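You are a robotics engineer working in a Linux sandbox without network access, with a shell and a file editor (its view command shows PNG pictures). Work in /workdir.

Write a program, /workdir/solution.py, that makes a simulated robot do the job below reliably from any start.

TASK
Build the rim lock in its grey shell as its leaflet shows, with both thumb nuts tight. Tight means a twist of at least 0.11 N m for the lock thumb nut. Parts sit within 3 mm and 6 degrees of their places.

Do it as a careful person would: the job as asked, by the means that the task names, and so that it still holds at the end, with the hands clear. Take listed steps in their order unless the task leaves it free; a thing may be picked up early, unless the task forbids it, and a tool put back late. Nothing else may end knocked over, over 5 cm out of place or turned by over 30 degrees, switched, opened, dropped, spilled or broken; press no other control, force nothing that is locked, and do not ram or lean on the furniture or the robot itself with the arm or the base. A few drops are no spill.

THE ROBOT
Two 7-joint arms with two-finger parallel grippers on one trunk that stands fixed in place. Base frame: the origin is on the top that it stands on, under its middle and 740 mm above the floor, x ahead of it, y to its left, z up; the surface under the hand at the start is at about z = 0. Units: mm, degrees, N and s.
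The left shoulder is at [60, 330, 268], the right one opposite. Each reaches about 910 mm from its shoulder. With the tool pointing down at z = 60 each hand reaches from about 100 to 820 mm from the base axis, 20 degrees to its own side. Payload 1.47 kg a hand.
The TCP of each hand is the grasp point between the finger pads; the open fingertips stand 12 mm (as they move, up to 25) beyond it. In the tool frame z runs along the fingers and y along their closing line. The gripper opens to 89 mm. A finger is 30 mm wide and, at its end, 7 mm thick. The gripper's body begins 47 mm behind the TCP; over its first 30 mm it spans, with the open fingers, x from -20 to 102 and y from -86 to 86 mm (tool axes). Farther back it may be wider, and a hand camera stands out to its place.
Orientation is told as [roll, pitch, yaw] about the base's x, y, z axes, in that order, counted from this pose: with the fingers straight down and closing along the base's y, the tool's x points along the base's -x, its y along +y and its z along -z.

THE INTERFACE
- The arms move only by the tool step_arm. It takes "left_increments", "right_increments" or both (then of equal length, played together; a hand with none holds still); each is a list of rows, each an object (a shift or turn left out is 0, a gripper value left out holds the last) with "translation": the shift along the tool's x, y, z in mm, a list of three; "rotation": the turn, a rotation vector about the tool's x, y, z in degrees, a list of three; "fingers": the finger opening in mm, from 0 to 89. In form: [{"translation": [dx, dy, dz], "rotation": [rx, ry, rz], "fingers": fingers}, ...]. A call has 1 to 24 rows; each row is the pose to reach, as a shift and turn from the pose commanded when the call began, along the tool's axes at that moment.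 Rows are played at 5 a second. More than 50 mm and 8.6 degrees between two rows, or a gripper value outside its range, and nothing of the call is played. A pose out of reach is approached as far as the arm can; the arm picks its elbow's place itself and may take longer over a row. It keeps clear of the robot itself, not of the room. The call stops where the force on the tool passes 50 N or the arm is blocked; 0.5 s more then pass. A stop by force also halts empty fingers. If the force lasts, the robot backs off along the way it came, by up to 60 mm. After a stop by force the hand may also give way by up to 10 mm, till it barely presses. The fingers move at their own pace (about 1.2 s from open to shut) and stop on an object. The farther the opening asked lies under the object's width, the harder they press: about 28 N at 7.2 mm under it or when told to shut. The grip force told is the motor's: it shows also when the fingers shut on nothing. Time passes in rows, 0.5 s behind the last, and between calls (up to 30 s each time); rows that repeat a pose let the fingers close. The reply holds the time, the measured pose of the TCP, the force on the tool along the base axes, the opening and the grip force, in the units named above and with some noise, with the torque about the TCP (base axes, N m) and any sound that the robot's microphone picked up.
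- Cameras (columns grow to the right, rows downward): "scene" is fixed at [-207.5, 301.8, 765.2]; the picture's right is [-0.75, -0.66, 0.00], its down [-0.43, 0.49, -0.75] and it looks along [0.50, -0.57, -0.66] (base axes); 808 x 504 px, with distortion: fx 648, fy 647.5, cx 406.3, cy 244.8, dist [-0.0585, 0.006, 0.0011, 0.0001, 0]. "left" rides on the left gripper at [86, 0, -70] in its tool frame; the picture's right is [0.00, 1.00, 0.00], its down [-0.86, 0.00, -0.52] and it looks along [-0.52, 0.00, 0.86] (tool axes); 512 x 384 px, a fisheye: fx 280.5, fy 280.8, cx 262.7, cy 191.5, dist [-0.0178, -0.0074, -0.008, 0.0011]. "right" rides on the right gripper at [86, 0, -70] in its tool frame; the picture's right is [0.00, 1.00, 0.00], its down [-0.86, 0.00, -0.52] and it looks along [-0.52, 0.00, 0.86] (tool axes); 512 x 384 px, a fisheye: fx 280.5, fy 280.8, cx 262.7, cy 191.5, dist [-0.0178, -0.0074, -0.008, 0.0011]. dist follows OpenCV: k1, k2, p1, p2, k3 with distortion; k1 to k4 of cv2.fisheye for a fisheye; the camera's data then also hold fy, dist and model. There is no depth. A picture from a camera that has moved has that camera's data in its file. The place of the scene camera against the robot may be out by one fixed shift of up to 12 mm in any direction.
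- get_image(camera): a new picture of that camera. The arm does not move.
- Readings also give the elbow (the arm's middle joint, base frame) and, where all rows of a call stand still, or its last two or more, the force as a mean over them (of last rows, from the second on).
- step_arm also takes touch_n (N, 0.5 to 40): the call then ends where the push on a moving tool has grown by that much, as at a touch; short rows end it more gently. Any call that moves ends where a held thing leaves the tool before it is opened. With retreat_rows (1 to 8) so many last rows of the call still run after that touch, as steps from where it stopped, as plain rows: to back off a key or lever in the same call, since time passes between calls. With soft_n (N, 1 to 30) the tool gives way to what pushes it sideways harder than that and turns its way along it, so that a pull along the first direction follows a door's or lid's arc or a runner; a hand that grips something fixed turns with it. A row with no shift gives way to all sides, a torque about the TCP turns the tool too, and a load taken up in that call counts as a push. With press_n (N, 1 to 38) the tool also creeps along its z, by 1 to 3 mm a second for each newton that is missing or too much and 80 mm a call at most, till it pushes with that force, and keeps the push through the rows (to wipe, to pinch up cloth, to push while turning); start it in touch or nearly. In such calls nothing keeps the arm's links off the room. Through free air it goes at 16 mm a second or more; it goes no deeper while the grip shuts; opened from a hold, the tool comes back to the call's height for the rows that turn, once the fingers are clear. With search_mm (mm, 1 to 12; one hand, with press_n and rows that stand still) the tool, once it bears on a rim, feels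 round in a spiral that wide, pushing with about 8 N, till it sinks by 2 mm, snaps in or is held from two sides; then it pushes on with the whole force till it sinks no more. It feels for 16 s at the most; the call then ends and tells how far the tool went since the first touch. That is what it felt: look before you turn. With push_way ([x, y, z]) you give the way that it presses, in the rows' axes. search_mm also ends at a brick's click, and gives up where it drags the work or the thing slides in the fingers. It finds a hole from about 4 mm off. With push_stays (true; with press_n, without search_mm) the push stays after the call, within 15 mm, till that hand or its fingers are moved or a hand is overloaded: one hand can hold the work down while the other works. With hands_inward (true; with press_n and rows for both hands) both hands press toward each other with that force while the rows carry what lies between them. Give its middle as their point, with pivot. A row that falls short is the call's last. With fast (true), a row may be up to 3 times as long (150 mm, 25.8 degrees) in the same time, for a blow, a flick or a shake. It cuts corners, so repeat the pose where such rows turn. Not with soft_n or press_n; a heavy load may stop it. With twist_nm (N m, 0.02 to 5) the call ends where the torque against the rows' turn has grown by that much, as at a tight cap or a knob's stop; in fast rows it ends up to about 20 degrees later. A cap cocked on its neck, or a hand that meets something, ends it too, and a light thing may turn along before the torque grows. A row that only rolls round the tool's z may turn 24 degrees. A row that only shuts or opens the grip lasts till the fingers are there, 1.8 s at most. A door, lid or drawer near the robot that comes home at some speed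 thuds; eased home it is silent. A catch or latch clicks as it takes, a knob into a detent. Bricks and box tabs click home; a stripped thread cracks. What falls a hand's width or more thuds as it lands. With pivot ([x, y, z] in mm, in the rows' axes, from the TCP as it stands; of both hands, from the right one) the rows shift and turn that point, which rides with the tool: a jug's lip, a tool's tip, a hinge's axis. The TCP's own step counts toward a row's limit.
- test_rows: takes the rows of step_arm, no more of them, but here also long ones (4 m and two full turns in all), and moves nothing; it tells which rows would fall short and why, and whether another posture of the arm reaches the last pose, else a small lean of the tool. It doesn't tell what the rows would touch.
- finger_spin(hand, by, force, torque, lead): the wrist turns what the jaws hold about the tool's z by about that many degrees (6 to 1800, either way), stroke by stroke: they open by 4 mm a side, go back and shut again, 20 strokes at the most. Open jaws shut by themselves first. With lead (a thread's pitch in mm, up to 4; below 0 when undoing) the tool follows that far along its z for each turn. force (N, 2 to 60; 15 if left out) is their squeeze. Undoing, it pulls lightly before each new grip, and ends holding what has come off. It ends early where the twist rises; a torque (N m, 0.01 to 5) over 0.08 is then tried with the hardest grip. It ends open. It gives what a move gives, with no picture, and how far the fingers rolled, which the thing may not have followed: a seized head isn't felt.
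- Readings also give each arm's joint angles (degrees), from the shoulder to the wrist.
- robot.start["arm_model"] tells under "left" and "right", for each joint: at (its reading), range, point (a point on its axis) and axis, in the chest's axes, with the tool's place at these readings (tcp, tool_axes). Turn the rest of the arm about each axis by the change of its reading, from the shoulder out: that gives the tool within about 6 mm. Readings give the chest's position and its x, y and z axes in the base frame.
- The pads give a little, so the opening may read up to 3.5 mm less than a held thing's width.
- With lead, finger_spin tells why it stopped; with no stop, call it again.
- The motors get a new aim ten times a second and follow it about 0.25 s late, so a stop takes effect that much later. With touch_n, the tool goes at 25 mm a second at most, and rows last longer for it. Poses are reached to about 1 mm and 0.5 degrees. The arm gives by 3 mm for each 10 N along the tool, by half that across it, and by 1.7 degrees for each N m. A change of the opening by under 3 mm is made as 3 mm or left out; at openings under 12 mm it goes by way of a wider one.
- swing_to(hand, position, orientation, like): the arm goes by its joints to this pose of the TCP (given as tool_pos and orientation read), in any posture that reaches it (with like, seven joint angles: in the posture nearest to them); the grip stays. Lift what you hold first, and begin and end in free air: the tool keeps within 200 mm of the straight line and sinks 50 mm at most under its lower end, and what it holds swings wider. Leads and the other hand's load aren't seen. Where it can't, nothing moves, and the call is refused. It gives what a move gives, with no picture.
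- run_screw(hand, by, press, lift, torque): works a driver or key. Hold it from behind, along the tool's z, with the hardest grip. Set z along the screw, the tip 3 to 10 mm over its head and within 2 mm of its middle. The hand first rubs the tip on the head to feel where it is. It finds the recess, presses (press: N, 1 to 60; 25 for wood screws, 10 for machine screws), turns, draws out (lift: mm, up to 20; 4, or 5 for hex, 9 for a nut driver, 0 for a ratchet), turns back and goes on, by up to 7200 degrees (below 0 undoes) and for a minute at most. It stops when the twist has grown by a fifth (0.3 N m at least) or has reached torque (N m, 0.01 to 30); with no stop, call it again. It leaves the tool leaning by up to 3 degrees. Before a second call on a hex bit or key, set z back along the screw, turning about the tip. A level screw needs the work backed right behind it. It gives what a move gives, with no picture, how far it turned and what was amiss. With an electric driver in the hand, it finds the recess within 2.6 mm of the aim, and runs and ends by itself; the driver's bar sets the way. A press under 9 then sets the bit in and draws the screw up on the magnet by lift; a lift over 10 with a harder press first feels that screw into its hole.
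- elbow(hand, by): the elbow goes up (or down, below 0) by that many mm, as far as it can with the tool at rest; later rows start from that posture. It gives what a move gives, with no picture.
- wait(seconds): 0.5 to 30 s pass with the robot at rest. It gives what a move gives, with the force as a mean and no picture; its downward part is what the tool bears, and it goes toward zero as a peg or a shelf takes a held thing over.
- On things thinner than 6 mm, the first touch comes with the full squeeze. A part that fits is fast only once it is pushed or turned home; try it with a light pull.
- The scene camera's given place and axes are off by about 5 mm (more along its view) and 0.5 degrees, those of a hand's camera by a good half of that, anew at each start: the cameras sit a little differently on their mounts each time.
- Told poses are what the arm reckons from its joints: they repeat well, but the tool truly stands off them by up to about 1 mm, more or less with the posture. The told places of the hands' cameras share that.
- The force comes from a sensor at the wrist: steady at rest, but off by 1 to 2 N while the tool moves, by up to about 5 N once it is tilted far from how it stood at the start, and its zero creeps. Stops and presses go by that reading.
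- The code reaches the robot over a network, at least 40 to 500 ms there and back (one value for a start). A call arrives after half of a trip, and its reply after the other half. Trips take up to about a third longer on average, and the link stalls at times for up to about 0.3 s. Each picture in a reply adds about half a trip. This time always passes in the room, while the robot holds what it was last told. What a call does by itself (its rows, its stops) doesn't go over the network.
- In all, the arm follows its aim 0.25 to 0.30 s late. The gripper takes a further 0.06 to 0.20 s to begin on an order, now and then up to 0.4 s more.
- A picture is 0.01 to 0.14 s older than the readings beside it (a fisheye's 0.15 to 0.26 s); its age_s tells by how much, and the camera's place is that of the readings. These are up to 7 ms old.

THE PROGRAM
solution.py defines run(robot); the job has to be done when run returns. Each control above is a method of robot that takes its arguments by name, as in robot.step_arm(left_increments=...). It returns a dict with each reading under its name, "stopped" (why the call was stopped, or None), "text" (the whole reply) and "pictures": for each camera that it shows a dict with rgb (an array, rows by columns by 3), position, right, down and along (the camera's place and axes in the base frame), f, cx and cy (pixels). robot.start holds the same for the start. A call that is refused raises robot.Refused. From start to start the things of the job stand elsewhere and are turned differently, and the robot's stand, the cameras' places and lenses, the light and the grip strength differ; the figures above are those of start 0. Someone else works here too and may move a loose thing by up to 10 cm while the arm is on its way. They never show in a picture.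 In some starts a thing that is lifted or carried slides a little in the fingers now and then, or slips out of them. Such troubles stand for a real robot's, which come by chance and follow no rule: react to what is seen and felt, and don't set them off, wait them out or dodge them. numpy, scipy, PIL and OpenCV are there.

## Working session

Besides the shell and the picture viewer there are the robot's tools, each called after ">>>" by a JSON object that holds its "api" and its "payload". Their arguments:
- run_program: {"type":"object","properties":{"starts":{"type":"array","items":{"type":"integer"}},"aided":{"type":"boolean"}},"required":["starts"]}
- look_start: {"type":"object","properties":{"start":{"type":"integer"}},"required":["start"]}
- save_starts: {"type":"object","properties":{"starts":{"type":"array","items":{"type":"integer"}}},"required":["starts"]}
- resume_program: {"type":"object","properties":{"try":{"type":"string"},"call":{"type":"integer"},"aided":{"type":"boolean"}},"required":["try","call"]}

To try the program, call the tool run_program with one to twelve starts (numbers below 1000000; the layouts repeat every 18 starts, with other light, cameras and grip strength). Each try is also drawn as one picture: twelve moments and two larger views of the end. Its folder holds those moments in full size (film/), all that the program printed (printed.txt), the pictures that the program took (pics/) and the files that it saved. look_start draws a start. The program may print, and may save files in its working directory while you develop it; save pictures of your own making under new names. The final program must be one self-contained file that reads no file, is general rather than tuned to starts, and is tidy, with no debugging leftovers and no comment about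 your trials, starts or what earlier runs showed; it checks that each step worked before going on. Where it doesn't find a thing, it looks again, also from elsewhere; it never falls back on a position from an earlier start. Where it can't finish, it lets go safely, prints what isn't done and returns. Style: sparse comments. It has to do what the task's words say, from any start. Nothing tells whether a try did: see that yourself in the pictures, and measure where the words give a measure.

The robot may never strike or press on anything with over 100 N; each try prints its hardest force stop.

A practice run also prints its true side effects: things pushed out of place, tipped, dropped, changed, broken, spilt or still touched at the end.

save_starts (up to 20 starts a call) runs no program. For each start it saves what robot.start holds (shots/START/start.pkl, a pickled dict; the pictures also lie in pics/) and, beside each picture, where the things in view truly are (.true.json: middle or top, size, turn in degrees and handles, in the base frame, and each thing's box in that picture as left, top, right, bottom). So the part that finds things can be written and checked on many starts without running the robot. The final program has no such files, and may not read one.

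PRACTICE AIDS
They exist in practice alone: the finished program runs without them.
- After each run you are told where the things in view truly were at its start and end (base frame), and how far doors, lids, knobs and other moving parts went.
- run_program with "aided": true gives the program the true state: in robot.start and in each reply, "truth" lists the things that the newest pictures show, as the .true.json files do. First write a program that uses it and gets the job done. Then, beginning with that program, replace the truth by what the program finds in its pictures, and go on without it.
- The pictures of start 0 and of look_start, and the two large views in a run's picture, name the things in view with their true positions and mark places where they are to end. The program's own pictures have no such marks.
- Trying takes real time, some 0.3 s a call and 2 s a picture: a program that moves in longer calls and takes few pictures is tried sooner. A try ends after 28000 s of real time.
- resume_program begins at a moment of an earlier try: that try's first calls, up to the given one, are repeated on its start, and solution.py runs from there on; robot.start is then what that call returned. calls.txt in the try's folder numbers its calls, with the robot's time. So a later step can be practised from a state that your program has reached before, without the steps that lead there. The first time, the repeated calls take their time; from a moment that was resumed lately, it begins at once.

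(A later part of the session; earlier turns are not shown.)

```bash
cd /workdir && cat src/c_view.py src/d_colour.py
```

```text
# ---------------------------------------------------------------- pictures

def reach_of_tips(width):
    """How far the fingertips stand beyond the TCP at this opening."""
    return np.sqrt(55.0 ** 2 - (width / 2 - 9.0) ** 2) - 30.0


@functools.cache
def hand_shape(width):
    """The hand at this opening: fingers, their ribs and their linkages; then body, wrist, camera and bracket."""
    tip, shape = reach_of_tips(width), Shape()
    for inner, outer, x, z0, z1 in ((0, 7, 14.3, 43, 0), (6, 14.4, 12, 43, 7.8), (0, 20, 16, 78, 42), (18, 44, 16, 105, 54)):
        for side in (1, -1):
            y0, y1 = sorted((side * (width / 2 + inner), side * (width / 2 + outer)))
            shape.painted(PADS if z0 < 50 else None).solid(rect(-x, x, y0, y1), tip - z0, tip - z1)
    shape.solid(rect(-36, 36, -56, 56), -150, -51).solid(circle(0, 0, 54, 8), -300, -150)
    return shape.solid(rect(72, 110, -16, 16), -105, -62).solid(rect(30, 100, -12, 12), -145, -88)


CAMERA = frame((86, 0, -70), turn([0, -31.1, 0]) @ turn([0, 0, 90]))


class View:
    """A picture from a hand's camera. mount is the camera's error on its bracket, shared by all its pictures."""

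    def __init__(self, picture, mount, hand, width):
        self.rgb = picture["rgb"]
        self.image = cv2.GaussianBlur(self.rgb.astype(np.float32), (0, 0), 0.6)
        self.told = hand @ CAMERA
        self.focal = np.array([picture["f"], picture["fy"]])
        self.centre = np.array([picture["cx"], picture["cy"]])
        self.dist = np.array(picture["dist"], float)
        self.mount, self.hand, self.width = mount, hand, width
        self.slack = np.zeros(6)
        self.clear = self.clear_pixels()
        self.colours = self.news = None

    @property
    def pose(self):
        return self.told @ twist(self.mount + self.slack)

    @property
    def eye(self):
        return self.pose[:3, 3]

    def pixels(self, P, pose=None):
        q = apply(inv(self.pose if pose is None else pose), P)
        k, r = self.dist, np.maximum(np.hypot(q[..., 0], q[..., 1]), 1e-9)
        a = np.minimum(np.arctan2(r, q[..., 2]), 1.3)
        a2 = a * a
        scale = a * (1 + a2 * (k[0] + a2 * (k[1] + a2 * (k[2] + a2 * k[3])))) / r
        return self.centre + self.focal * q[..., :2] * scale[..., None]

    def clear_pixels(self):
        """The pixels that show neither the lens's rim nor the hand itself."""
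        h, w = self.rgb.shape[:2]
        v, u = np.mgrid[:h, :w]
        hidden = (np.hypot(u - self.centre[0], v - self.centre[1]) > self.focal[0] * 0.95).astype(np.uint8)
        hidden[[0, -1]] = hidden[:, [0, -1]] = 1
        for block in hand_shape(round(self.width)).corners[:8] + [np.array([(x, y, -56) for x in (-30, 24) for y in (-60, 60)])]:
            cv2.fillConvexPoly(hidden, cv2.convexHull(self.pixels(apply(self.hand, block)).round().astype(np.int32)), 1)
        return 1 - cv2.dilate(hidden, np.ones((5, 5), np.uint8))

    def without(self, clouds):
        """The clear pixels that none of the clouds of points covers."""
        clear = self.clear.copy()
        for points in clouds:
            points = points[(points - self.eye) @ self.pose[:3, 2] > 10]
            if len(points) > 2:
                hull = cv2.convexHull(self.pixels(points).round().astype(np.int32))
                cv2.polylines(cv2.fillConvexPoly(clear, hull, 0), [hull], True, 0, 3)
        return clear

    def shows(self, uv, clear=None):
        h, w = self.clear.shape
        clear = self.clear if clear is None else clear
        return clear[uv[..., 1].round().astype(int).clip(0, h - 1), uv[..., 0].round().astype(int).clip(0, w - 1)] > 0

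    def sample(self, uv, image=None):
        grid = uv.reshape(len(uv), -1, 2).astype(np.float32)
        image = self.image if image is None else image
        out = cv2.remap(image, grid[..., 0], grid[..., 1], cv2.INTER_LINEAR, borderMode=cv2.BORDER_REPLICATE)
        return out.reshape(uv.shape[:-1] + image.shape[2:])

    def compare(self, old):
        """Marks the pixels that differ from an older view from the same place."""
        uv = np.dstack(np.meshgrid(*map(np.arange, self.clear.shape[::-1])))
        P = apply(self.pose, np.dstack([np.tan((uv - self.centre) / self.focal), np.ones(self.clear.shape)]) * 200)
        now, then = np.log(self.image + 12), np.log(old.sample(uv + old.pixels(P) - self.pixels(P)) + 12)
        now -= np.median((now - then)[self.clear > 0], 0)
        change = np.maximum(now - cv2.dilate(then, np.ones((3, 3))), cv2.erode(then, np.ones((3, 3))) - now).max(2)
        self.news = cv2.dilate(cv2.medianBlur(((change - 0.03) / 0.1).clip(0, 1), 3), np.ones((3, 3))) * self.clear

    def visible(self, P, things):
        """Which world points are in the picture and behind none of the things, given as (shape, pose)."""
        seen = self.shows(self.pixels(P))
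        for shape, T in things:
            back = inv(T)
            seen[seen] = ~shape.hides(apply(back, P[seen]), apply(back, self.eye))
        return seen

    def edges(self, shape, T, others=()):
        """The shape's visible edge points: their indices, world places, pixels and normals in the picture."""
        P, tangents = shape.edges(apply(inv(T), self.eye))
        P, tangents = apply(T, P), tangents @ T[:3, :3].T
        index = np.flatnonzero(self.visible(P, [(shape, T), *others]))
        P = P[index]
        uv = self.pixels(P)
        along = self.pixels(P + tangents[index] * 0.2) - uv
        return index, P, uv, unit(along) @ np.array([[0.0, 1.0], [-1.0, 0.0]])

    def slopes(self, uv, normals, reach):
        """The strength of the picture's edges across the given normals, in half-pixel steps out to reach."""
        steps = np.arange(-reach - 1, reach + 1.01, 0.5)
        side = normals[:, ::-1] * (1, -1)
        grid = uv[:, None, None] + normals[:, None, None] * steps[:, None, None] + side[:, None, None] * np.array([[-1.3], [0], [1.3]])
        profile = self.sample(grid).mean(2)
        step = np.linalg.norm(profile[:, 2:] - profile[:, :-2], axis=2)
        return steps[1:-1], step / np.sqrt(profile[:, 1:-1].mean(2) / 100 + 0.15)

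    def nearest_edges(self, uv, normals, reach):
        """Offset (pixels) and strength of the likeliest edge near each point."""
        steps, s = self.slopes(uv, normals, reach)
        a, b, c = s[:, :-2], s[:, 1:-1], s[:, 2:]
        merit = np.where((b >= a) & (b >= c), np.sqrt(b), 0) * np.exp(-0.5 * (steps[1:-1] / (0.7 * reach)) ** 2)
        rows, k = np.arange(len(uv)), merit.argmax(1)
        a, b, c = a[rows, k], b[rows, k], c[rows, k]
        offset = steps[1:-1][k] + 0.25 * ((a - c) / np.minimum(a - 2 * b + c, -1e-6)).clip(-1, 1)
        return offset, np.where(merit[rows, k] > 0, b, 0)

    def pull(self, P, uv, normals):
        """How each point's pixel moves along its normal as the point moves in the world."""
        return np.stack([np.sum((self.pixels(P + 0.1 * e) - uv) * normals, 1) / 0.1 for e in np.eye(3)], 1)


# ---------------------------------------------------------------- fitting shapes to pictures

EDGE = 9.0


def motion_rows(P, pull, T):
    """Pixel motion for a small shift (mm) and turn (degrees) about the frame T, in its axes."""
    return np.hstack([pull @ T[:3, :3], np.radians(np.cross(P - T[:3, 3], pull) @ T[:3, :3])])


def robust_step(J, offsets, weights, state, sigma, scale):
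    """The step that best explains the offsets, where state + step is held towards 0 with spread sigma."""
    free = sigma > 0
    J, step = J[:, free], np.zeros(len(sigma))
    for k in range(6):
        r = offsets - J @ step[free]
        w = weights / (1 + (r / (scale * (2 if k < 2 else 1))) ** 2) ** 2
        H = (J.T * w) @ J + np.diag(sigma[free] ** -2.0)
        step[free] = np.linalg.solve(H, (J.T * w) @ offsets - state[free] * sigma[free] ** -2.0)
    return step


def edge_weight(strength):
    return strength ** 4 / (strength ** 4 + EDGE ** 4)


def fit_group(things, views, sigma, axes, others=(), reaches=(5, 3, 2, 1.5, 1.5)):
    """The common motion that lays the edges of the things on those in the views. sigma is its freedom in the axes given."""
    sigma, motion = np.array(sigma, float), np.eye(4)
    for reach in reaches:
        rows, offsets, weights = [], [], []
        group = [(shape, motion @ T) for shape, T in things]
        for view, (k, (shape, T)) in itertools.product(views, enumerate(group)):
            _, P, uv, normals = view.edges(shape, T, [*others, *group[:k], *group[k + 1:]])
            if len(P):
                offset, strength = view.nearest_edges(uv, normals, reach)
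                rows.append(motion_rows(P, view.pull(P, uv, normals), motion @ axes))
                offsets.append(offset)
                weights.append(edge_weight(strength))
        if not rows:
            break
        step = robust_step(np.vstack(rows), np.concatenate(offsets), np.concatenate(weights),
                           untwist(inv(axes) @ motion @ axes), sigma, reach / 2)
        motion = motion @ axes @ twist(step) @ inv(axes)
    return motion


def fit(shape, T, views, sigma, others=(), reaches=(5, 3, 2, 1.5, 1.5), axes=None):
    return fit_group([(shape, T)], views, sigma, T if axes is None else axes, others, reaches) @ T


def agreement(shape, T, views, others=()):
    """The share of the shape's visible edges that the pictures bear out, and how many edge points that rests on."""
    marks = [np.zeros(0)]
    for view in views:
        _, P, uv, normals = view.edges(shape, T, others)
        if len(P):
            offset, strength = view.nearest_edges(uv, normals, 2)
            marks.append(edge_weight(strength) * np.exp(-0.5 * (offset / 0.8) ** 2))
    marks = np.concatenate(marks)
    return marks.sum() / (len(marks) + 5), len(marks)


def calibrate(shape, T, views, height, reaches=(8, 6, 4, 3, 3, 2, 2, 1.5, 1.5)):
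    """Fits a level shape and the camera's mount together. height is the doubt about the shape's z."""
    mount, n = views[0].mount, len(views)
    for view in views:
        view.slack[:] = 0
    for reach in reaches:
        sigma = np.r_[30, 30, height, 0, 0, 10, 4, 4, 7, [0.5] * 3, np.tile([0.25] * 3 + [0.03] * 3, n) * (reach < 2)]
        rows, offsets, weights = [], [], []
        for i, view in enumerate(views):
            _, P, uv, normals = view.edges(shape, T)
            if not len(P):
                continue
            offset, strength = view.nearest_edges(uv, normals, reach)
            pull, J = view.pull(P, uv, normals), np.zeros((len(P), len(sigma)))
            J[:, :6] = motion_rows(P, pull, T)
            J[:, 6:12] = J[:, 12 + 6 * i:18 + 6 * i] = -motion_rows(P, pull, view.pose)
            rows.append(J)
            offsets.append(offset)
            weights.append(edge_weight(strength))
        state = np.r_[np.zeros(6), mount, np.concatenate([view.slack for view in views])]
        step = robust_step(np.vstack(rows), np.concatenate(offsets), np.concatenate(weights), state, sigma, reach / 2)
        T = T @ twist(step[:6])
        mount += step[6:12]
        for i, view in enumerate(views):
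            view.slack += step[12 + 6 * i:18 + 6 * i]
    return T


# ---------------------------------------------------------------- finding things by colour

TABLE, BRASS, COPPER, RED, GREY, DARK, WOOD, PAPER, BARE, PADS = range(10)


def ramp(x, low, high):
    return np.clip((x - low) / (high - low), 0, 1)


def tones(view):
    """Red against green, blue against green and brightness, as logarithms."""
    r, g, b = np.moveaxis(np.log(cv2.GaussianBlur(view.image, (0, 0), 0.6) + 2), 2, 0)
    return r - g, b - g, g


def table_tint(views):
    """The commonest tint in the views."""
    bins, counts = np.linspace(-0.6, 0.4, 201), 0
    for view in views:
        red, blue, light = tones(view)
        use = (view.clear > 0) & (light > 3.7) & (light < 5.3)
        counts = counts + np.histogram2d(red[use], blue[use], (bins, bins))[0]
    return bins[list(np.unravel_index(ndimage.gaussian_filter(counts, 3).argmax(), counts.shape))] + 0.0025


def colours(view, tint):
    """For each pixel, how well it matches each of the colours, from 0 to 255. They are judged against the table."""
    if view.colours is None:
        red, blue, light = tones(view)
        table = (view.clear > 0) & (np.hypot(red - tint[0], blue - tint[1]) < 0.05) & (light > 3.5)
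        own = [np.median(x[table]) for x in (red, blue, light)] if table.sum() > 3000 else [*tint, 4.8]
        red, blue, light = red - own[0], blue - own[1], light - own[2]
        glare = ramp(view.image[..., :2].min(2), 225, 250)
        brass = ramp(-blue - red, 0.06, 0.24) * ramp(blue, -1.7, -1.35)
        view.colours = (255 * np.dstack([
            ramp(np.hypot(red, blue), 0.14, 0.06) * (1 - glare),
            np.maximum(brass, 0.8 * glare),
            np.maximum(ramp(red, 0.5, 0.66) * ramp(-blue, 0.2, 0.35), ramp(view.image[..., 0], 215, 245) * ramp(red + blue, 0.05, 0.12) * ramp(red, 0.2, 0.3)),
            ramp(np.minimum(red, red + 1.5 * blue), 0.18, 0.45),
            ramp(np.minimum(red, blue), 0.015, 0.055) * ramp(red, 0.35, 0.22),
            ramp(-light, 0.6, 1.1),
            ramp(red, 0.12, 0.22) * ramp(-blue, 0.02, 0.1) * (1 - brass),
            ramp(red, 0.04, 0.08) * ramp(red, 0.3, 0.2) * ramp(blue, -0.06, 0.0) * ramp(light, 0.0, 0.2)])).astype(np.uint8)
    return view.colours


class Chart:
    """The colours on a level plane, put together from the views that look most nearly straight down on each spot.

    BARE is high where any view shows the table. What the known clouds of points cover is left out.
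    """

    def __init__(self, views, tint, low, high, z, cell, known=()):
        self.cell = cell
        x, y = np.meshgrid(np.arange(low[0], high[0], cell), np.arange(low[1], high[1], cell))
        self.points = np.dstack([x, y, np.full_like(x, z)]).astype(np.float32)
        total, weights, bare = np.zeros((*x.shape, 8), np.float32), np.zeros(x.shape, np.float32), np.zeros(x.shape, np.float32)
        for view in views:
            reach = 2 * (view.eye[2] - z)
            box = np.ix_(np.abs(y[:, 0] - view.eye[1]) < reach, np.abs(x[0] - view.eye[0]) < reach)
            points = self.points[box]
            if points.size:
                uv, ray = view.pixels(points), view.eye - points
                distance = np.linalg.norm(ray, axis=2)
                seen = view.shows(uv, view.without(known)) & (ray[..., 2] > 0.45 * distance)
                found = view.sample(uv, colours(view, tint)) / np.float32(255)
                weight = (seen * (ray[..., 2] / distance) ** 6 * (300 / distance) ** 4).astype(np.float32)
                total[box] += found * weight[..., None]
                weights[box] += weight
                bare[box] = np.maximum(bare[box], cv2.blur(found[..., TABLE] * seen, (2, 2)))
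        self.seen = weights > 0
        self.layers = [*np.moveaxis(total / np.maximum(weights, 1e-12)[..., None], 2, 0).copy(), bare]

    def matches(self, shape, poses, count=4):
        """The best places for the shape in any of these poses about the origin, as (score, pose), best first."""
        best, which = np.full(self.seen.shape, -1.0, np.float32), np.zeros(self.seen.shape, int)
        for k, T in enumerate(poses):
            score = sum(cv2.filter2D(self.layers[colour], -1, kernel, borderType=cv2.BORDER_CONSTANT)
                        for colour, kernel in stencil(shape, T, self.cell).items())
            which[score > best] = k
            best = np.maximum(best, score)
        rows, columns = np.nonzero((best == ndimage.maximum_filter(best, int(16 / self.cell) + 1)) & (best > 0.1))
        order = np.argsort(-best[rows, columns])[:count]
        return [(best[i, j], moved(poses[which[i, j]], self.points[i, j] * (1, 1, 0))) for i, j in zip(rows[order], columns[order])]


def paint(size, outlines):
    """A map of colour + 1 from (pixels, colour) pairs, the later over the earlier; 0 is nothing and 10 any colour."""
    labels = np.zeros(size, np.uint8)
    for pixels, colour in outlines:
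        cv2.fillConvexPoly(labels, cv2.convexHull((pixels * 16).round().astype(np.int32)), 10 if colour is None else colour + 1, shift=4)
    return labels


def rewards(labels, near, far):
    """Weights for each colour that reward a painted map's look and punish its main colour in the halo from near to far."""
    away = cv2.distanceTransform((labels == 0).astype(np.uint8), cv2.DIST_L2, 3)
    halo = (away > near) & (away < far)
    halo = halo / np.float32(max(halo.sum(), 1))
    areas = {colour: np.sum(labels == colour + 1) for colour in range(9) if np.any(labels == colour + 1)}
    total = sum(area ** 0.5 for area in areas.values())
    weights = {colour: (labels == colour + 1) / np.float32(area ** 0.5 * total) for colour, area in areas.items()}
    if areas:
        weights[max(areas, key=areas.get)] -= 0.8 * halo
    return weights, halo


def stencil(shape, T, cell, fine=3):
    """The rewards for the shape as seen from above, about the origin."""
    patches = sorted(((apply(T, P), colour) for P, colour in shape.patches), key=lambda patch: patch[0][:, 2].max())
    half = int(max(np.abs(P[:, :2]).max() for P, _ in patches) / cell + 9 / cell) + 1
    size = 2 * half + 1
    labels = paint((size * fine, size * fine), [((P[:, :2] / cell + half + 0.5) * fine - 0.5, colour) for P, colour in patches])
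    weights, halo = rewards(labels, 2.5 * fine / cell, 8 * fine / cell)
    body = (labels > 0) & (labels != BARE + 1)
    weights[BARE] = weights.get(BARE, 0.35 * halo) - body * 0.7 / body.sum()
    return {colour: cv2.resize(weight.astype(np.float32), (size, size), interpolation=cv2.INTER_AREA) * fine ** 2
            for colour, weight in weights.items()}


def likeness(shape, T, view, tint, known=()):
    """How well the view's colours fit the shape at T, and on how many pixels that rests."""
    eye = apply(inv(T), view.eye)
    patches = sorted(shape.patches, key=lambda patch: np.sign(eye[2]) * patch[0][:, 2].max())
    labels = paint(view.clear.shape, [(view.pixels(apply(T, P)), colour) for P, colour in patches])
    x, y, w, h = cv2.boundingRect(labels)
    box = np.s_[max(y - 16, 0):y + h + 16, max(x - 16, 0):x + w + 16]
    labels, clear = labels[box], view.without(known)[box]
    scale = view.focal[0] / np.linalg.norm(eye)
    found = colours(view, tint)[box] * clear[..., None]
    score = sum(np.sum(found[..., colour] * weight) for colour, weight in rewards(labels, 1 + 1.5 * scale, 2 + 5 * scale)[0].items())
    body = (labels > 0) & (labels < 10)
    return score / 255, body.sum() * (np.sum(clear[body]) / max(body.sum(), 1)) ** 4
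```

```bash
cd /workdir && cat src/d_parts.py src/d_table.py src/f_bench.py
```

```text
# ---------------------------------------------------------------- the kit
# The shell's frame: origin in the middle of its floor, x away from the faceplate, y towards the latch.

STUDS = ((-40.1, 3.0), (58.1, -28.0))


def shell_shape():
    shape = Shape(WOOD, 3).box(-100, 100, -75, 75, -21.5, -5)
    for x, side in itertools.product((-48, 48), (1, -1)):
        shape.solid(rect(x - 14, x + 14, *sorted((side * 56, side * 70))), -5, 5)
    shape.painted(GREY).solid(rect(-78, 78, -56, 56), -5, 0).solid(rect(75.1, 78, -56, 56), 0, 20)
    for side in (1, -1):
        shape.solid(rect(-75, 78, *sorted((side * 53.1, side * 56))), 0, 20)
        shape.line((78, side * 56, -5), (78, side * 56, 20)).line((-28, side * 56, -5), (28, side * 56, -5))
        shape.line((side * 78, -56, -5), (side * 78, 56, -5))
        shape.box(-21.7, -12.3, *sorted((33.1 + side * 4.6, 33.1 + side * 7.4)), 0, 5.5, False)
        shape.box(44.5, 75, *sorted((33.1 + side * 5.7, 33.1 + side * 8.5)), 0, 5.5, False)
    for x, y in ((78, 56), (75.1, 53.1)):
        shape.line((-75, -y, 20), (x, -y, 20)).line((x, -y, 20), (x, y, 20)).line((-75, y, 20), (x, y, 20))
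    shape.ring(12, 4, 12.7, 5).ring(12, 4, 10.05, 5).tube(16, -28, 2.1, 0, 18, ends=(False, True))
    for x, y in STUDS:
        shape.tube(x, y, 4.3, 0, 20, ends=(True, False)).tube(x, y, 2.8, 20, 31, ends=(False, False))
    for y0, y1 in ((-56, -42.8), (-13.2, 23.2), (42.9, 56)):
        shape.painted(BRASS).box(-78, -75.1, y0, y1, -2, 20, False)
    return shape


def leaflet_shape():
    """The sheet leans back on its stand; the frame lies in the middle of its lower edge."""
    shape = Shape(PAPER, 8).patch(rect(-231, 231, -20, 60), 0, BARE).patch(rect(-213, 213, -2, 188), 1, None)
    shape.patch(rect(-211, 211, 0, 60), 2, PAPER)
    for a, b in itertools.pairwise([(-211, 0, 0), (211, 0, 0), (211, 148, 268), (-211, 148, 268), (-211, 0, 0)]):
        shape.line(a, b)
    return shape


def leaflet_skin():
    face = [(x, 0.55 * z - 2, z) for x in np.linspace(-213, 213, 43) for z in np.linspace(0, 272, 32)]
    ends = [(x, y, z) for x in (-213, 213) for z in np.linspace(0, 272, 28) for y in np.arange(0.55 * z, 195, 10)]
    return np.array(face + ends + [(x, 195, z) for x in np.linspace(-213, 213, 29) for z in np.linspace(0, 272, 19)])


def dead_bolt_shape():
    shape = Shape(BRASS).box(-53.3, -14.9, -13.8, 13.8, 0, 16.5).box(-14.9, 53.6, -12.1, 12.1, 0, 2.9)
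    return shape.ring(46.6, 0, 3.2, 2.9).painted(None).tube(4.8, -0.3, 2, 2.9, 16.5)


def lever_shape(colour, outer, inner):
    shape = Shape(colour).prism(rounded(-33.15, 33.15, -12.1, 12.1, 5.2), 0, 3)
    for hole, z in itertools.product((circle(23.1, 0, 3.3, 12), rect(-23.9, -14.25, *outer), rect(-4.7, 2.7, *inner)), (3.01, -0.01)):
        shape.outline(hole, z).patch(hole, z, None)
    return shape


def latch_shape():
    shape = Shape(BRASS).prism([(-62.1, -8.9), (-32.3, -8.9), (-32.3, 8.9), (-50.4, 8.9)], 0, 16.5)
    return shape.box(-32.3, 61.9, -4.05, 4.05, 0.4, 11.7).box(54.1, 61.9, -16.9, -4.05, 0.4, 11.7)


def spring_shape():
    shape = Shape(RED, 1.5).box(-16.8, -13.2, -4.8, 4.8, 0, 9.6).box(13.2, 16.8, -4.8, 4.8, 0, 9.6)
    return shape.painted(None).solid(rect(-13.2, 13.2, -4.2, 4.2), 0.6, 9)


def follower_shape():
    body = rounded(-9.15, 9.15, -9.15, 9.15, 5)[:5] + circle(0, 0, 9.15, 20)[15:] + circle(0, 0, 9.15, 20)[:6] + rounded(-9.15, 9.15, -9.15, 9.15, 5)[15:]
    hole, arm = rect(-4.3, 4.3, -4.3, 4.3), rect(-2.7, 2.7, 8.5, 22.2)
    shape = Shape(GREY, 1.5).prism(body, 0, 19.7, False).outline(hole, 19.7).patch(hole, 19.71, DARK).solid(arm, 8, 16.3).outline(arm, 16.3)
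    return shape.underside().outline(body, 0).outline(hole, 0).patch(hole, -0.01, DARK).outline(arm, 8)


def cover_shape():
    shape = Shape(GREY, 3).box(-78.2, 78.2, -56.2, 56.2, 0, 2.8, False)
    for x, y in STUDS:
        shape.ring(x, y, 2.5, 2.8)
    shape.painted(BRASS).tube(12, 4, 16.1, 2.8, 16).ring(12, 4, 6.6, 16).patch(circle(12, 4, 6.6), 16.01, None)
    return shape.underside().outline(rect(-78.2, 78.2, -56.2, 56.2), 0).ring(12, 4, 6.6, 0)


def nut_shape():
    shape = Shape(BRASS, 1.5).tube(0, 0, 9.65, 4.8, 14).solid(circle(0, 0, 6, 8), 0, 4.8)
    return shape.ring(0, 0, 2.2, 14).patch(circle(0, 0, 2.5), 14.01, DARK).underside().ring(0, 0, 2.2, 0).ring(0, 0, 6, 0)


def spindle_shape(step):
    return Shape(None, step).box(-3.9, 3.9, -3.9, 3.9, 0, 31.8)


def knob_shape():
    shape = spindle_shape(2.0).painted(BRASS).tube(0, 0, 10.7, 31.8, 45, ends=(True, False))
    return shape.tube(0, 0, 19.4, 51.4, 60.8, 23.4).tube(0, 0, 23.4, 60.8, 71, 20.1, (False, True)).solid(circle(0, 0, 12, 8), 71, 75)


AROUND = tuple(range(0, 360, 15))


class Grip:
    """A way to hold a part: where, across which direction and how wide.

    The fingertips hold at the height tip; where floor is given they first feel for that height. spare is the room a
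    side to let go with in the shell; a grip without it only serves to fetch the part.
    """

    def __init__(self, x, y, across, width, floor, tip, spare=None, turns=(0, 180)):
        self.x, self.y, self.across, self.width = x, y, across, width
        self.floor, self.tip, self.spare, self.turns = floor, tip, spare, turns
        self.is_pinch = tip is None

    def hold(self, extra, lean):
        """The tool's pose in the part's frame. A leaning finger takes the part near its lowest corner."""
        R = tool(self.across - 90 + extra, lean)
        edge = np.array([14.0 * np.sign(-R[2, 0]), 0, 0]) if lean else np.zeros(3)
        corner = np.array([self.x, self.y, self.tip]) + R @ edge * (1, 1, 0) * (1 - min(abs(lean) / 45, 0.6))
        return frame(corner - R @ (edge + (0, 0, reach_of_tips(self.width))), R)


class Part:
    """A part of the kit, and where it is thought to be.

    face is the height that shows most from above, period the turn after which it looks the same, drop how far above
    its seat the hand has to let it go, and tilts how far from level it may lie.
    """

    def __init__(self, name, shape, face, seat=np.eye(4), grips=(), period=360, heights=(0,), drop=0.0, tilts=0.0, doubts=(0, 180)):
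        self.name, self.shape, self.face, self.seat, self.grips = name, shape, face, seat, grips
        self.period, self.drop, self.tilts, self.doubts = period, drop, tilts, doubts
        self.rests = [flat(0, 0, z) for z in heights]
        self.skin = shape.skin(3.0)
        self.centre, self.length = (self.skin.min(0) + self.skin.max(0)) / 2, np.ptp(self.skin[:, :2], axis=0).max()
        self.clears = (33 if seat[2, 3] > 18 else 36 if period == 90 else 20) - seat[2, 3]
        self.marks = shape.vertices[::3] if period > 90 else self.skin[[0, -1]] * UP
        inner = np.random.default_rng(0).uniform(self.skin.min(0), self.skin.max(0), (2000, 3))
        self.weight = inner[shape.depth(inner) < 0].mean(0)
        self.detour, self.lies = (100, 72) if self.is_knob else (15, 0)
        self.pose, self.seated, self.fallen = None, False, False

    @property
    def thing(self):
        return self.shape, self.pose

    @property
    def middle(self):
        return apply(self.pose, self.centre)

    @property
    def bottom(self):
        return apply(self.pose, self.shape.vertices)[:, 2].min()

    @property
    def cloud(self):
        return apply(self.pose, np.vstack([self.shape.vertices, self.skin[::25]]))

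    @property
    def is_lever(self):
        return self.name.endswith("lever")

    @property
    def is_nut(self):
        return self.period == 1

    @property
    def is_knob(self):
        return self.period == 90

    def tidied(self, T):
        """The pose among those that look like T that is simplest to work with."""
        about = frame(self.centre)
        if self.period == 180:
            T = min((T @ about @ frame(R=turn([a, 0, 0])) @ inv(about) for a in range(0, 360, 90)), key=tilt_of)
        if self.period < 180 and tilt_of(T) > 20:
            T = T @ flat(0, 0, 0, bearing(T[2]) + 90)
        if tilt_of(T) < 2.5:
            T = flat(*apply(T, self.centre), yaw_of(T)) @ inv(about)
        return T

    def seats(self):
        """The poses in the shell's frame that all look the same."""
        return [self.seat @ flat(0, 0, 0, a) for a in range(0, 360, max(self.period, 15))]


def kit():
    """The parts in the leaflet's order."""
    parts = [Part("dead bolt", dead_bolt_shape(), 10, flat(-30.6, -28),
                  [Grip(-34.1, 0, 0, 39, None, 9.8, 3.5), Grip(-28, 0, 90, 27.8, 0, 3)])]
    for k, (name, colour, outer, inner) in enumerate((("brass", BRASS, (-2.9, 4.9), (-2.6, 6.6)), ("black", DARK, (-3.7, 3.1), (-5.6, 3.9)),
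                                                      ("copper", COPPER, (-2.9, 3.4), (-4.3, 5.2)))):
        seat = flat(16, -28, 3 * k + 3, (np.mean(outer) + 0.4) * 1.35) @ flat(-23.1, 0)
        grips = [Grip(-1, 0, 90, 24.3, 0, -0.1, 3), Grip(0, 0, 0, 66.4, 0, -0.1)]
        parts.append(Part(f"{name} lever", lever_shape(colour, outer, inner), 3, seat, grips, heights=(16, 0), drop=9.3 - 3 * k))
    parts += [Part("latch bolt", latch_shape(), 11, flat(-26.7, 33.1), [Grip(-13, 0, 90, 8.2, 0, 2, 1.9)]),
              Part("latch spring", spring_shape(), 8, flat(55.8, 33.1), [Grip(0, 0, 90, 9.7, 0, 4.6, 1.5), Grip(0, 0, 0, 33.8, 0, 1)],
                   180, drop=1.2, doubts=(0,)),
              Part("follower", follower_shape(), 18, flat(12, 4), [Grip(0, -2.5, 0, 18.3, 0, 13, 2.5), Grip(0, 6.5, 90, 31.3, 0, 4)],
                   doubts=(0, 90, 180, 270)),
              Part("cover", cover_shape(), 3, flat(0, 0, 20), [Grip(12, 4, 18, 32.2, 2.8, 4, 5, AROUND)], heights=(8,), tilts=6)]
    parts += [Part(f"{name} thumb nut", nut_shape(), 12, flat(x, y, 22.8), [Grip(0, 0, 0, 19.3, 0, 3.5, 4, AROUND)], 1, drop=4.7, doubts=(0,))
              for name, (x, y) in zip(("first", "second"), STUDS)]
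    return parts + [Part("knob", knob_shape(), 64, flat(12, 4, 4.5), [Grip(0, 0, 0, 46.8, None, 47, 6, AROUND)], 90, doubts=(0,))]


# ---------------------------------------------------------------- the bench and the ways across it

def column(x, y, radius, top):
    return np.array([(*p, z) for p in circle(x, y, radius, 40) for z in np.arange(0, top, 10)])


def room_for(T, width, points):
    """The hand's distance from the nearest of the points, up to about 15 mm."""
    q = apply(inv(T), points)
    reach = np.where(q[:, 2] > -20, 30, 125)
    q = q[(np.abs(q[:, 0]) < reach) & (np.abs(q[:, 1]) < width / 2 + reach * 0.4 + 20) & (q[:, 2] < 38) & (q[:, 2] > -315)]
    return min(hand_shape(round(width)).depth(q).min(), 15.0) if len(q) else 15.0


def lowest(T, width, first=0):
    """The height of the hand's lowest corner, counting its solids from this one on."""
    return apply(T, np.vstack(hand_shape(round(width)).corners[first:]))[:, 2].min()


def backed(T, distance):
    return T @ frame((0, 0, -distance))


class Bench:
    """What is known of the things on the bench, and safe moves of the working arm among them."""

    def __init__(self, robot):
        self.link = Link(robot)
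        self.arm, self.idle = Arm(self.link, "right"), Arm(self.link, "left")
        self.parts = kit()
        self.shell = Part("shell", shell_shape(), 0)
        self.posts = [np.vstack([column(0, 0, 58, 25), column(0, 0, 45, 420)])] + [column(*arm.base[:2], 66, 300) for arm in (self.arm, self.idle)]
        self.tall, self.blocks, self.views, self.tint = [], np.zeros((0, 3)), [], None
        self.held, self.inside, self.table = None, None, 0.0
        self.stands, self.record = [], []
        self.named = {part.name: part for part in self.parts}

    def located(self, *but):
        return [part for part in (self.shell, *self.parts) if part.pose is not None and part is not self.held and part not in but]

    def things(self, *but):
        return [part.thing for part in self.located(*but)]

    def is_in_shell(self, part):
        return np.all(np.abs(apply(inv(self.shell.pose), part.middle)[:2]) < (85, 60))

    def obstacles(self, *but):
        return np.vstack([points[points[:, 2] < top] for points, top in zip(self.posts, (420, 150, 300))] + self.tall +
                         [self.blocks] + [apply(part.pose, part.skin) for part in self.located(*but)])

    def is_free(self, T, points, margin, floor=0.0):
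        """Whether the hand, with what it holds, keeps this far from the points and stays above floor."""
        if lowest(T, self.arm.width) < floor or room_for(T, self.arm.width, points) < margin:
            return False
        if self.held is None:
            return True
        pose = T @ self.inside
        q = apply(inv(pose), points)
        q = q[np.linalg.norm(q, axis=1) < 150]
        return apply(pose, self.held.shape.vertices)[:, 2].min() > floor and (not len(q) or self.held.shape.depth(q).min() > margin)

    def can_work_at(self, T):
        return self.arm.posture(T, 0, 22) is not None and self.arm.posture(backed(T, 45), 3, 22) is not None

    def clears_body(self, T, opening):
        """Asks the robot about poses close to its own column."""
        if np.linalg.norm(T[:2, 3] - self.arm.base[:2]) > 170:
            return True
        text = self.link.robot.test_rows(**{f"{self.arm.name}_increments": self.arm.rows([backed(T, 45), backed(T, -4)], opening)})["text"]
        note("    test", text[:200])  # DEBUG
        return "no clear posture" not in text

    def swing_is_free(self, q0, q1, points):
        steps = int(np.abs(q1 - q0)[:6].max() / 2.5 + abs(q1[6] - q0[6]) / 15) + 2
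        return all(self.is_free(self.arm.forward(q0 + (q1 - q0) * k / steps)[0], points, 9, 50) for k in range(1, steps))

    def stations(self, poses):
        return [(T, q) for T, q in ((T, self.arm.posture(T)) for T in poses) if q is not None]

    def shaft(self, T):
        """Poses behind T along the fingers, or straight above it where they lean far."""
        way = T[:3, 2] / T[2, 2] if T[2, 2] < -0.7 else UP
        return self.stations(moved(T, way * (z - T[2, 3])) for z in (110, 150) if z > T[2, 3] + 10)

    def heights(self, T):
        """Upright poses high above T, or as near that as the trunk allows."""
        base, spin = self.arm.base, wrist_turn(self.arm.base, T)
        azimuth, radius = bearing(T[:3, 3] - base), np.linalg.norm(T[:2, 3] - base[:2])
        return self.stations(frame(base + heading(a) * np.clip(radius, 240, 560 - z / 2) + UP * z, tool(a + 180 + spin))
                             for z in (200, 330) for a in {azimuth, min(azimuth, 50)})

    def travel(self, T):
        """Takes the hand to T, a pose in free air, by the lowest way that is clear."""
        arm, points = self.arm, self.obstacles()
        distance, angle = gap(arm.aim, T)
        if distance < 40 and angle < 12:
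            return self.move(T)
        starts, ends, points = [(arm.aim, arm.joints)] + self.shaft(arm.aim), self.stations([T]), points[points[:, 2] > 25][::2]
        if not ends:
            raise NoWay("out of reach")
        here, there = self.heights(arm.aim), self.heights(T)
        is_clear = functools.cache(lambda q0, q1: self.swing_is_free(np.array(q0), np.array(q1), points))
        middles = [()] + [(high,) for high in here + there] + list(itertools.product(here, there))
        routes = [(start, *middle, end) for start in starts for middle in middles for end in ends + self.shaft(T)]
        for route in sorted(routes, key=lambda route: sum(pose[2, 3] for pose, _ in route)):
            if all(is_clear(tuple(a[1]), tuple(b[1])) for a, b in itertools.pairwise(route)):
                if route[0] is not starts[0]:
                    self.move(route[0][0], rest=0)
                for pose, q in route[1:]:
                    if not self.hop(pose, q):
                        raise NoWay("the arm can't swing that way")
                return self.move(T) if gap(arm.aim, T)[0] > 1 else None
        raise NoWay("no clear way")

    def carry(self, q):
        """Follows the way of a swing at a slow pace."""
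        arm, q0 = self.arm, self.arm.joints
        coarse = [arm.forward(q0 + (q - q0) * s)[0] for s in np.linspace(0, 1, 9)]
        n = int(8 * max(max(distance / 18, angle / 6) for distance, angle in itertools.starmap(gap, itertools.pairwise(coarse)))) + 1
        error = untwist(inv(coarse[0]) @ arm.aim)
        if arm.play([arm.forward(q0 + (q - q0) * s)[0] @ twist(error * (1 - s)) for s in np.linspace(0, 1, n + 1)[1:]]):
            raise Trouble("stopped on the way")
        note("  carried", n, arm.joints - q)  # DEBUG

    def hop(self, T, q):
        if self.held:
            self.carry(q)
        try:
            if self.arm.swing(T, q):
                raise Trouble("stopped on the way")
        except NoWay:
            return False
        return True

    def move(self, T, rest=1, **options):
        if self.arm.line(T, rest=rest, **options):
            raise Trouble("stopped on the way")

    def views_from(self, poses):
        """Views from those of the poses that the hand can get to."""
        for T in poses:
            try:
                self.travel(T)
            except NoWay:
                continue
            yield self.arm.look()

    def viewpoints(self, point, distance, slant, spin, avoid=()):
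        """Reachable poses that show the point from well clear of everything, best first; spin is the wrist turn wanted."""
        out, points = bearing(point - self.arm.base), self.obstacles()
        shifts = [np.zeros(3)] + [heading(out + a) * 55 for a in (180, 90, -90, 0)]
        options = itertools.product((0, 45, -45, 90, -90, 130, -130), (0, 15, -15, -30), shifts)
        for turned, lean, shift in sorted(options, key=lambda o: abs(o[0] - spin) + 3 * abs(o[1]) + 1.5 * np.linalg.norm(o[2])):
            T = viewing(point + shift, turn(heading(out + 90) * -lean) @ tool(out + 180 + turned), distance, slant)
            eye = apply(T, CAMERA[:3, 3])
            if all(np.linalg.norm(view.eye - eye) > 45 for view in avoid) and self.arm.posture(T) is not None and self.is_free(T, points, 15, 60):
                yield T

    def view_of(self, *arguments):
        """A list of one view from the best viewpoint that the hand can get to, or of none."""
        return list(itertools.islice(self.views_from(itertools.islice(self.viewpoints(*arguments), 12)), 1))
```

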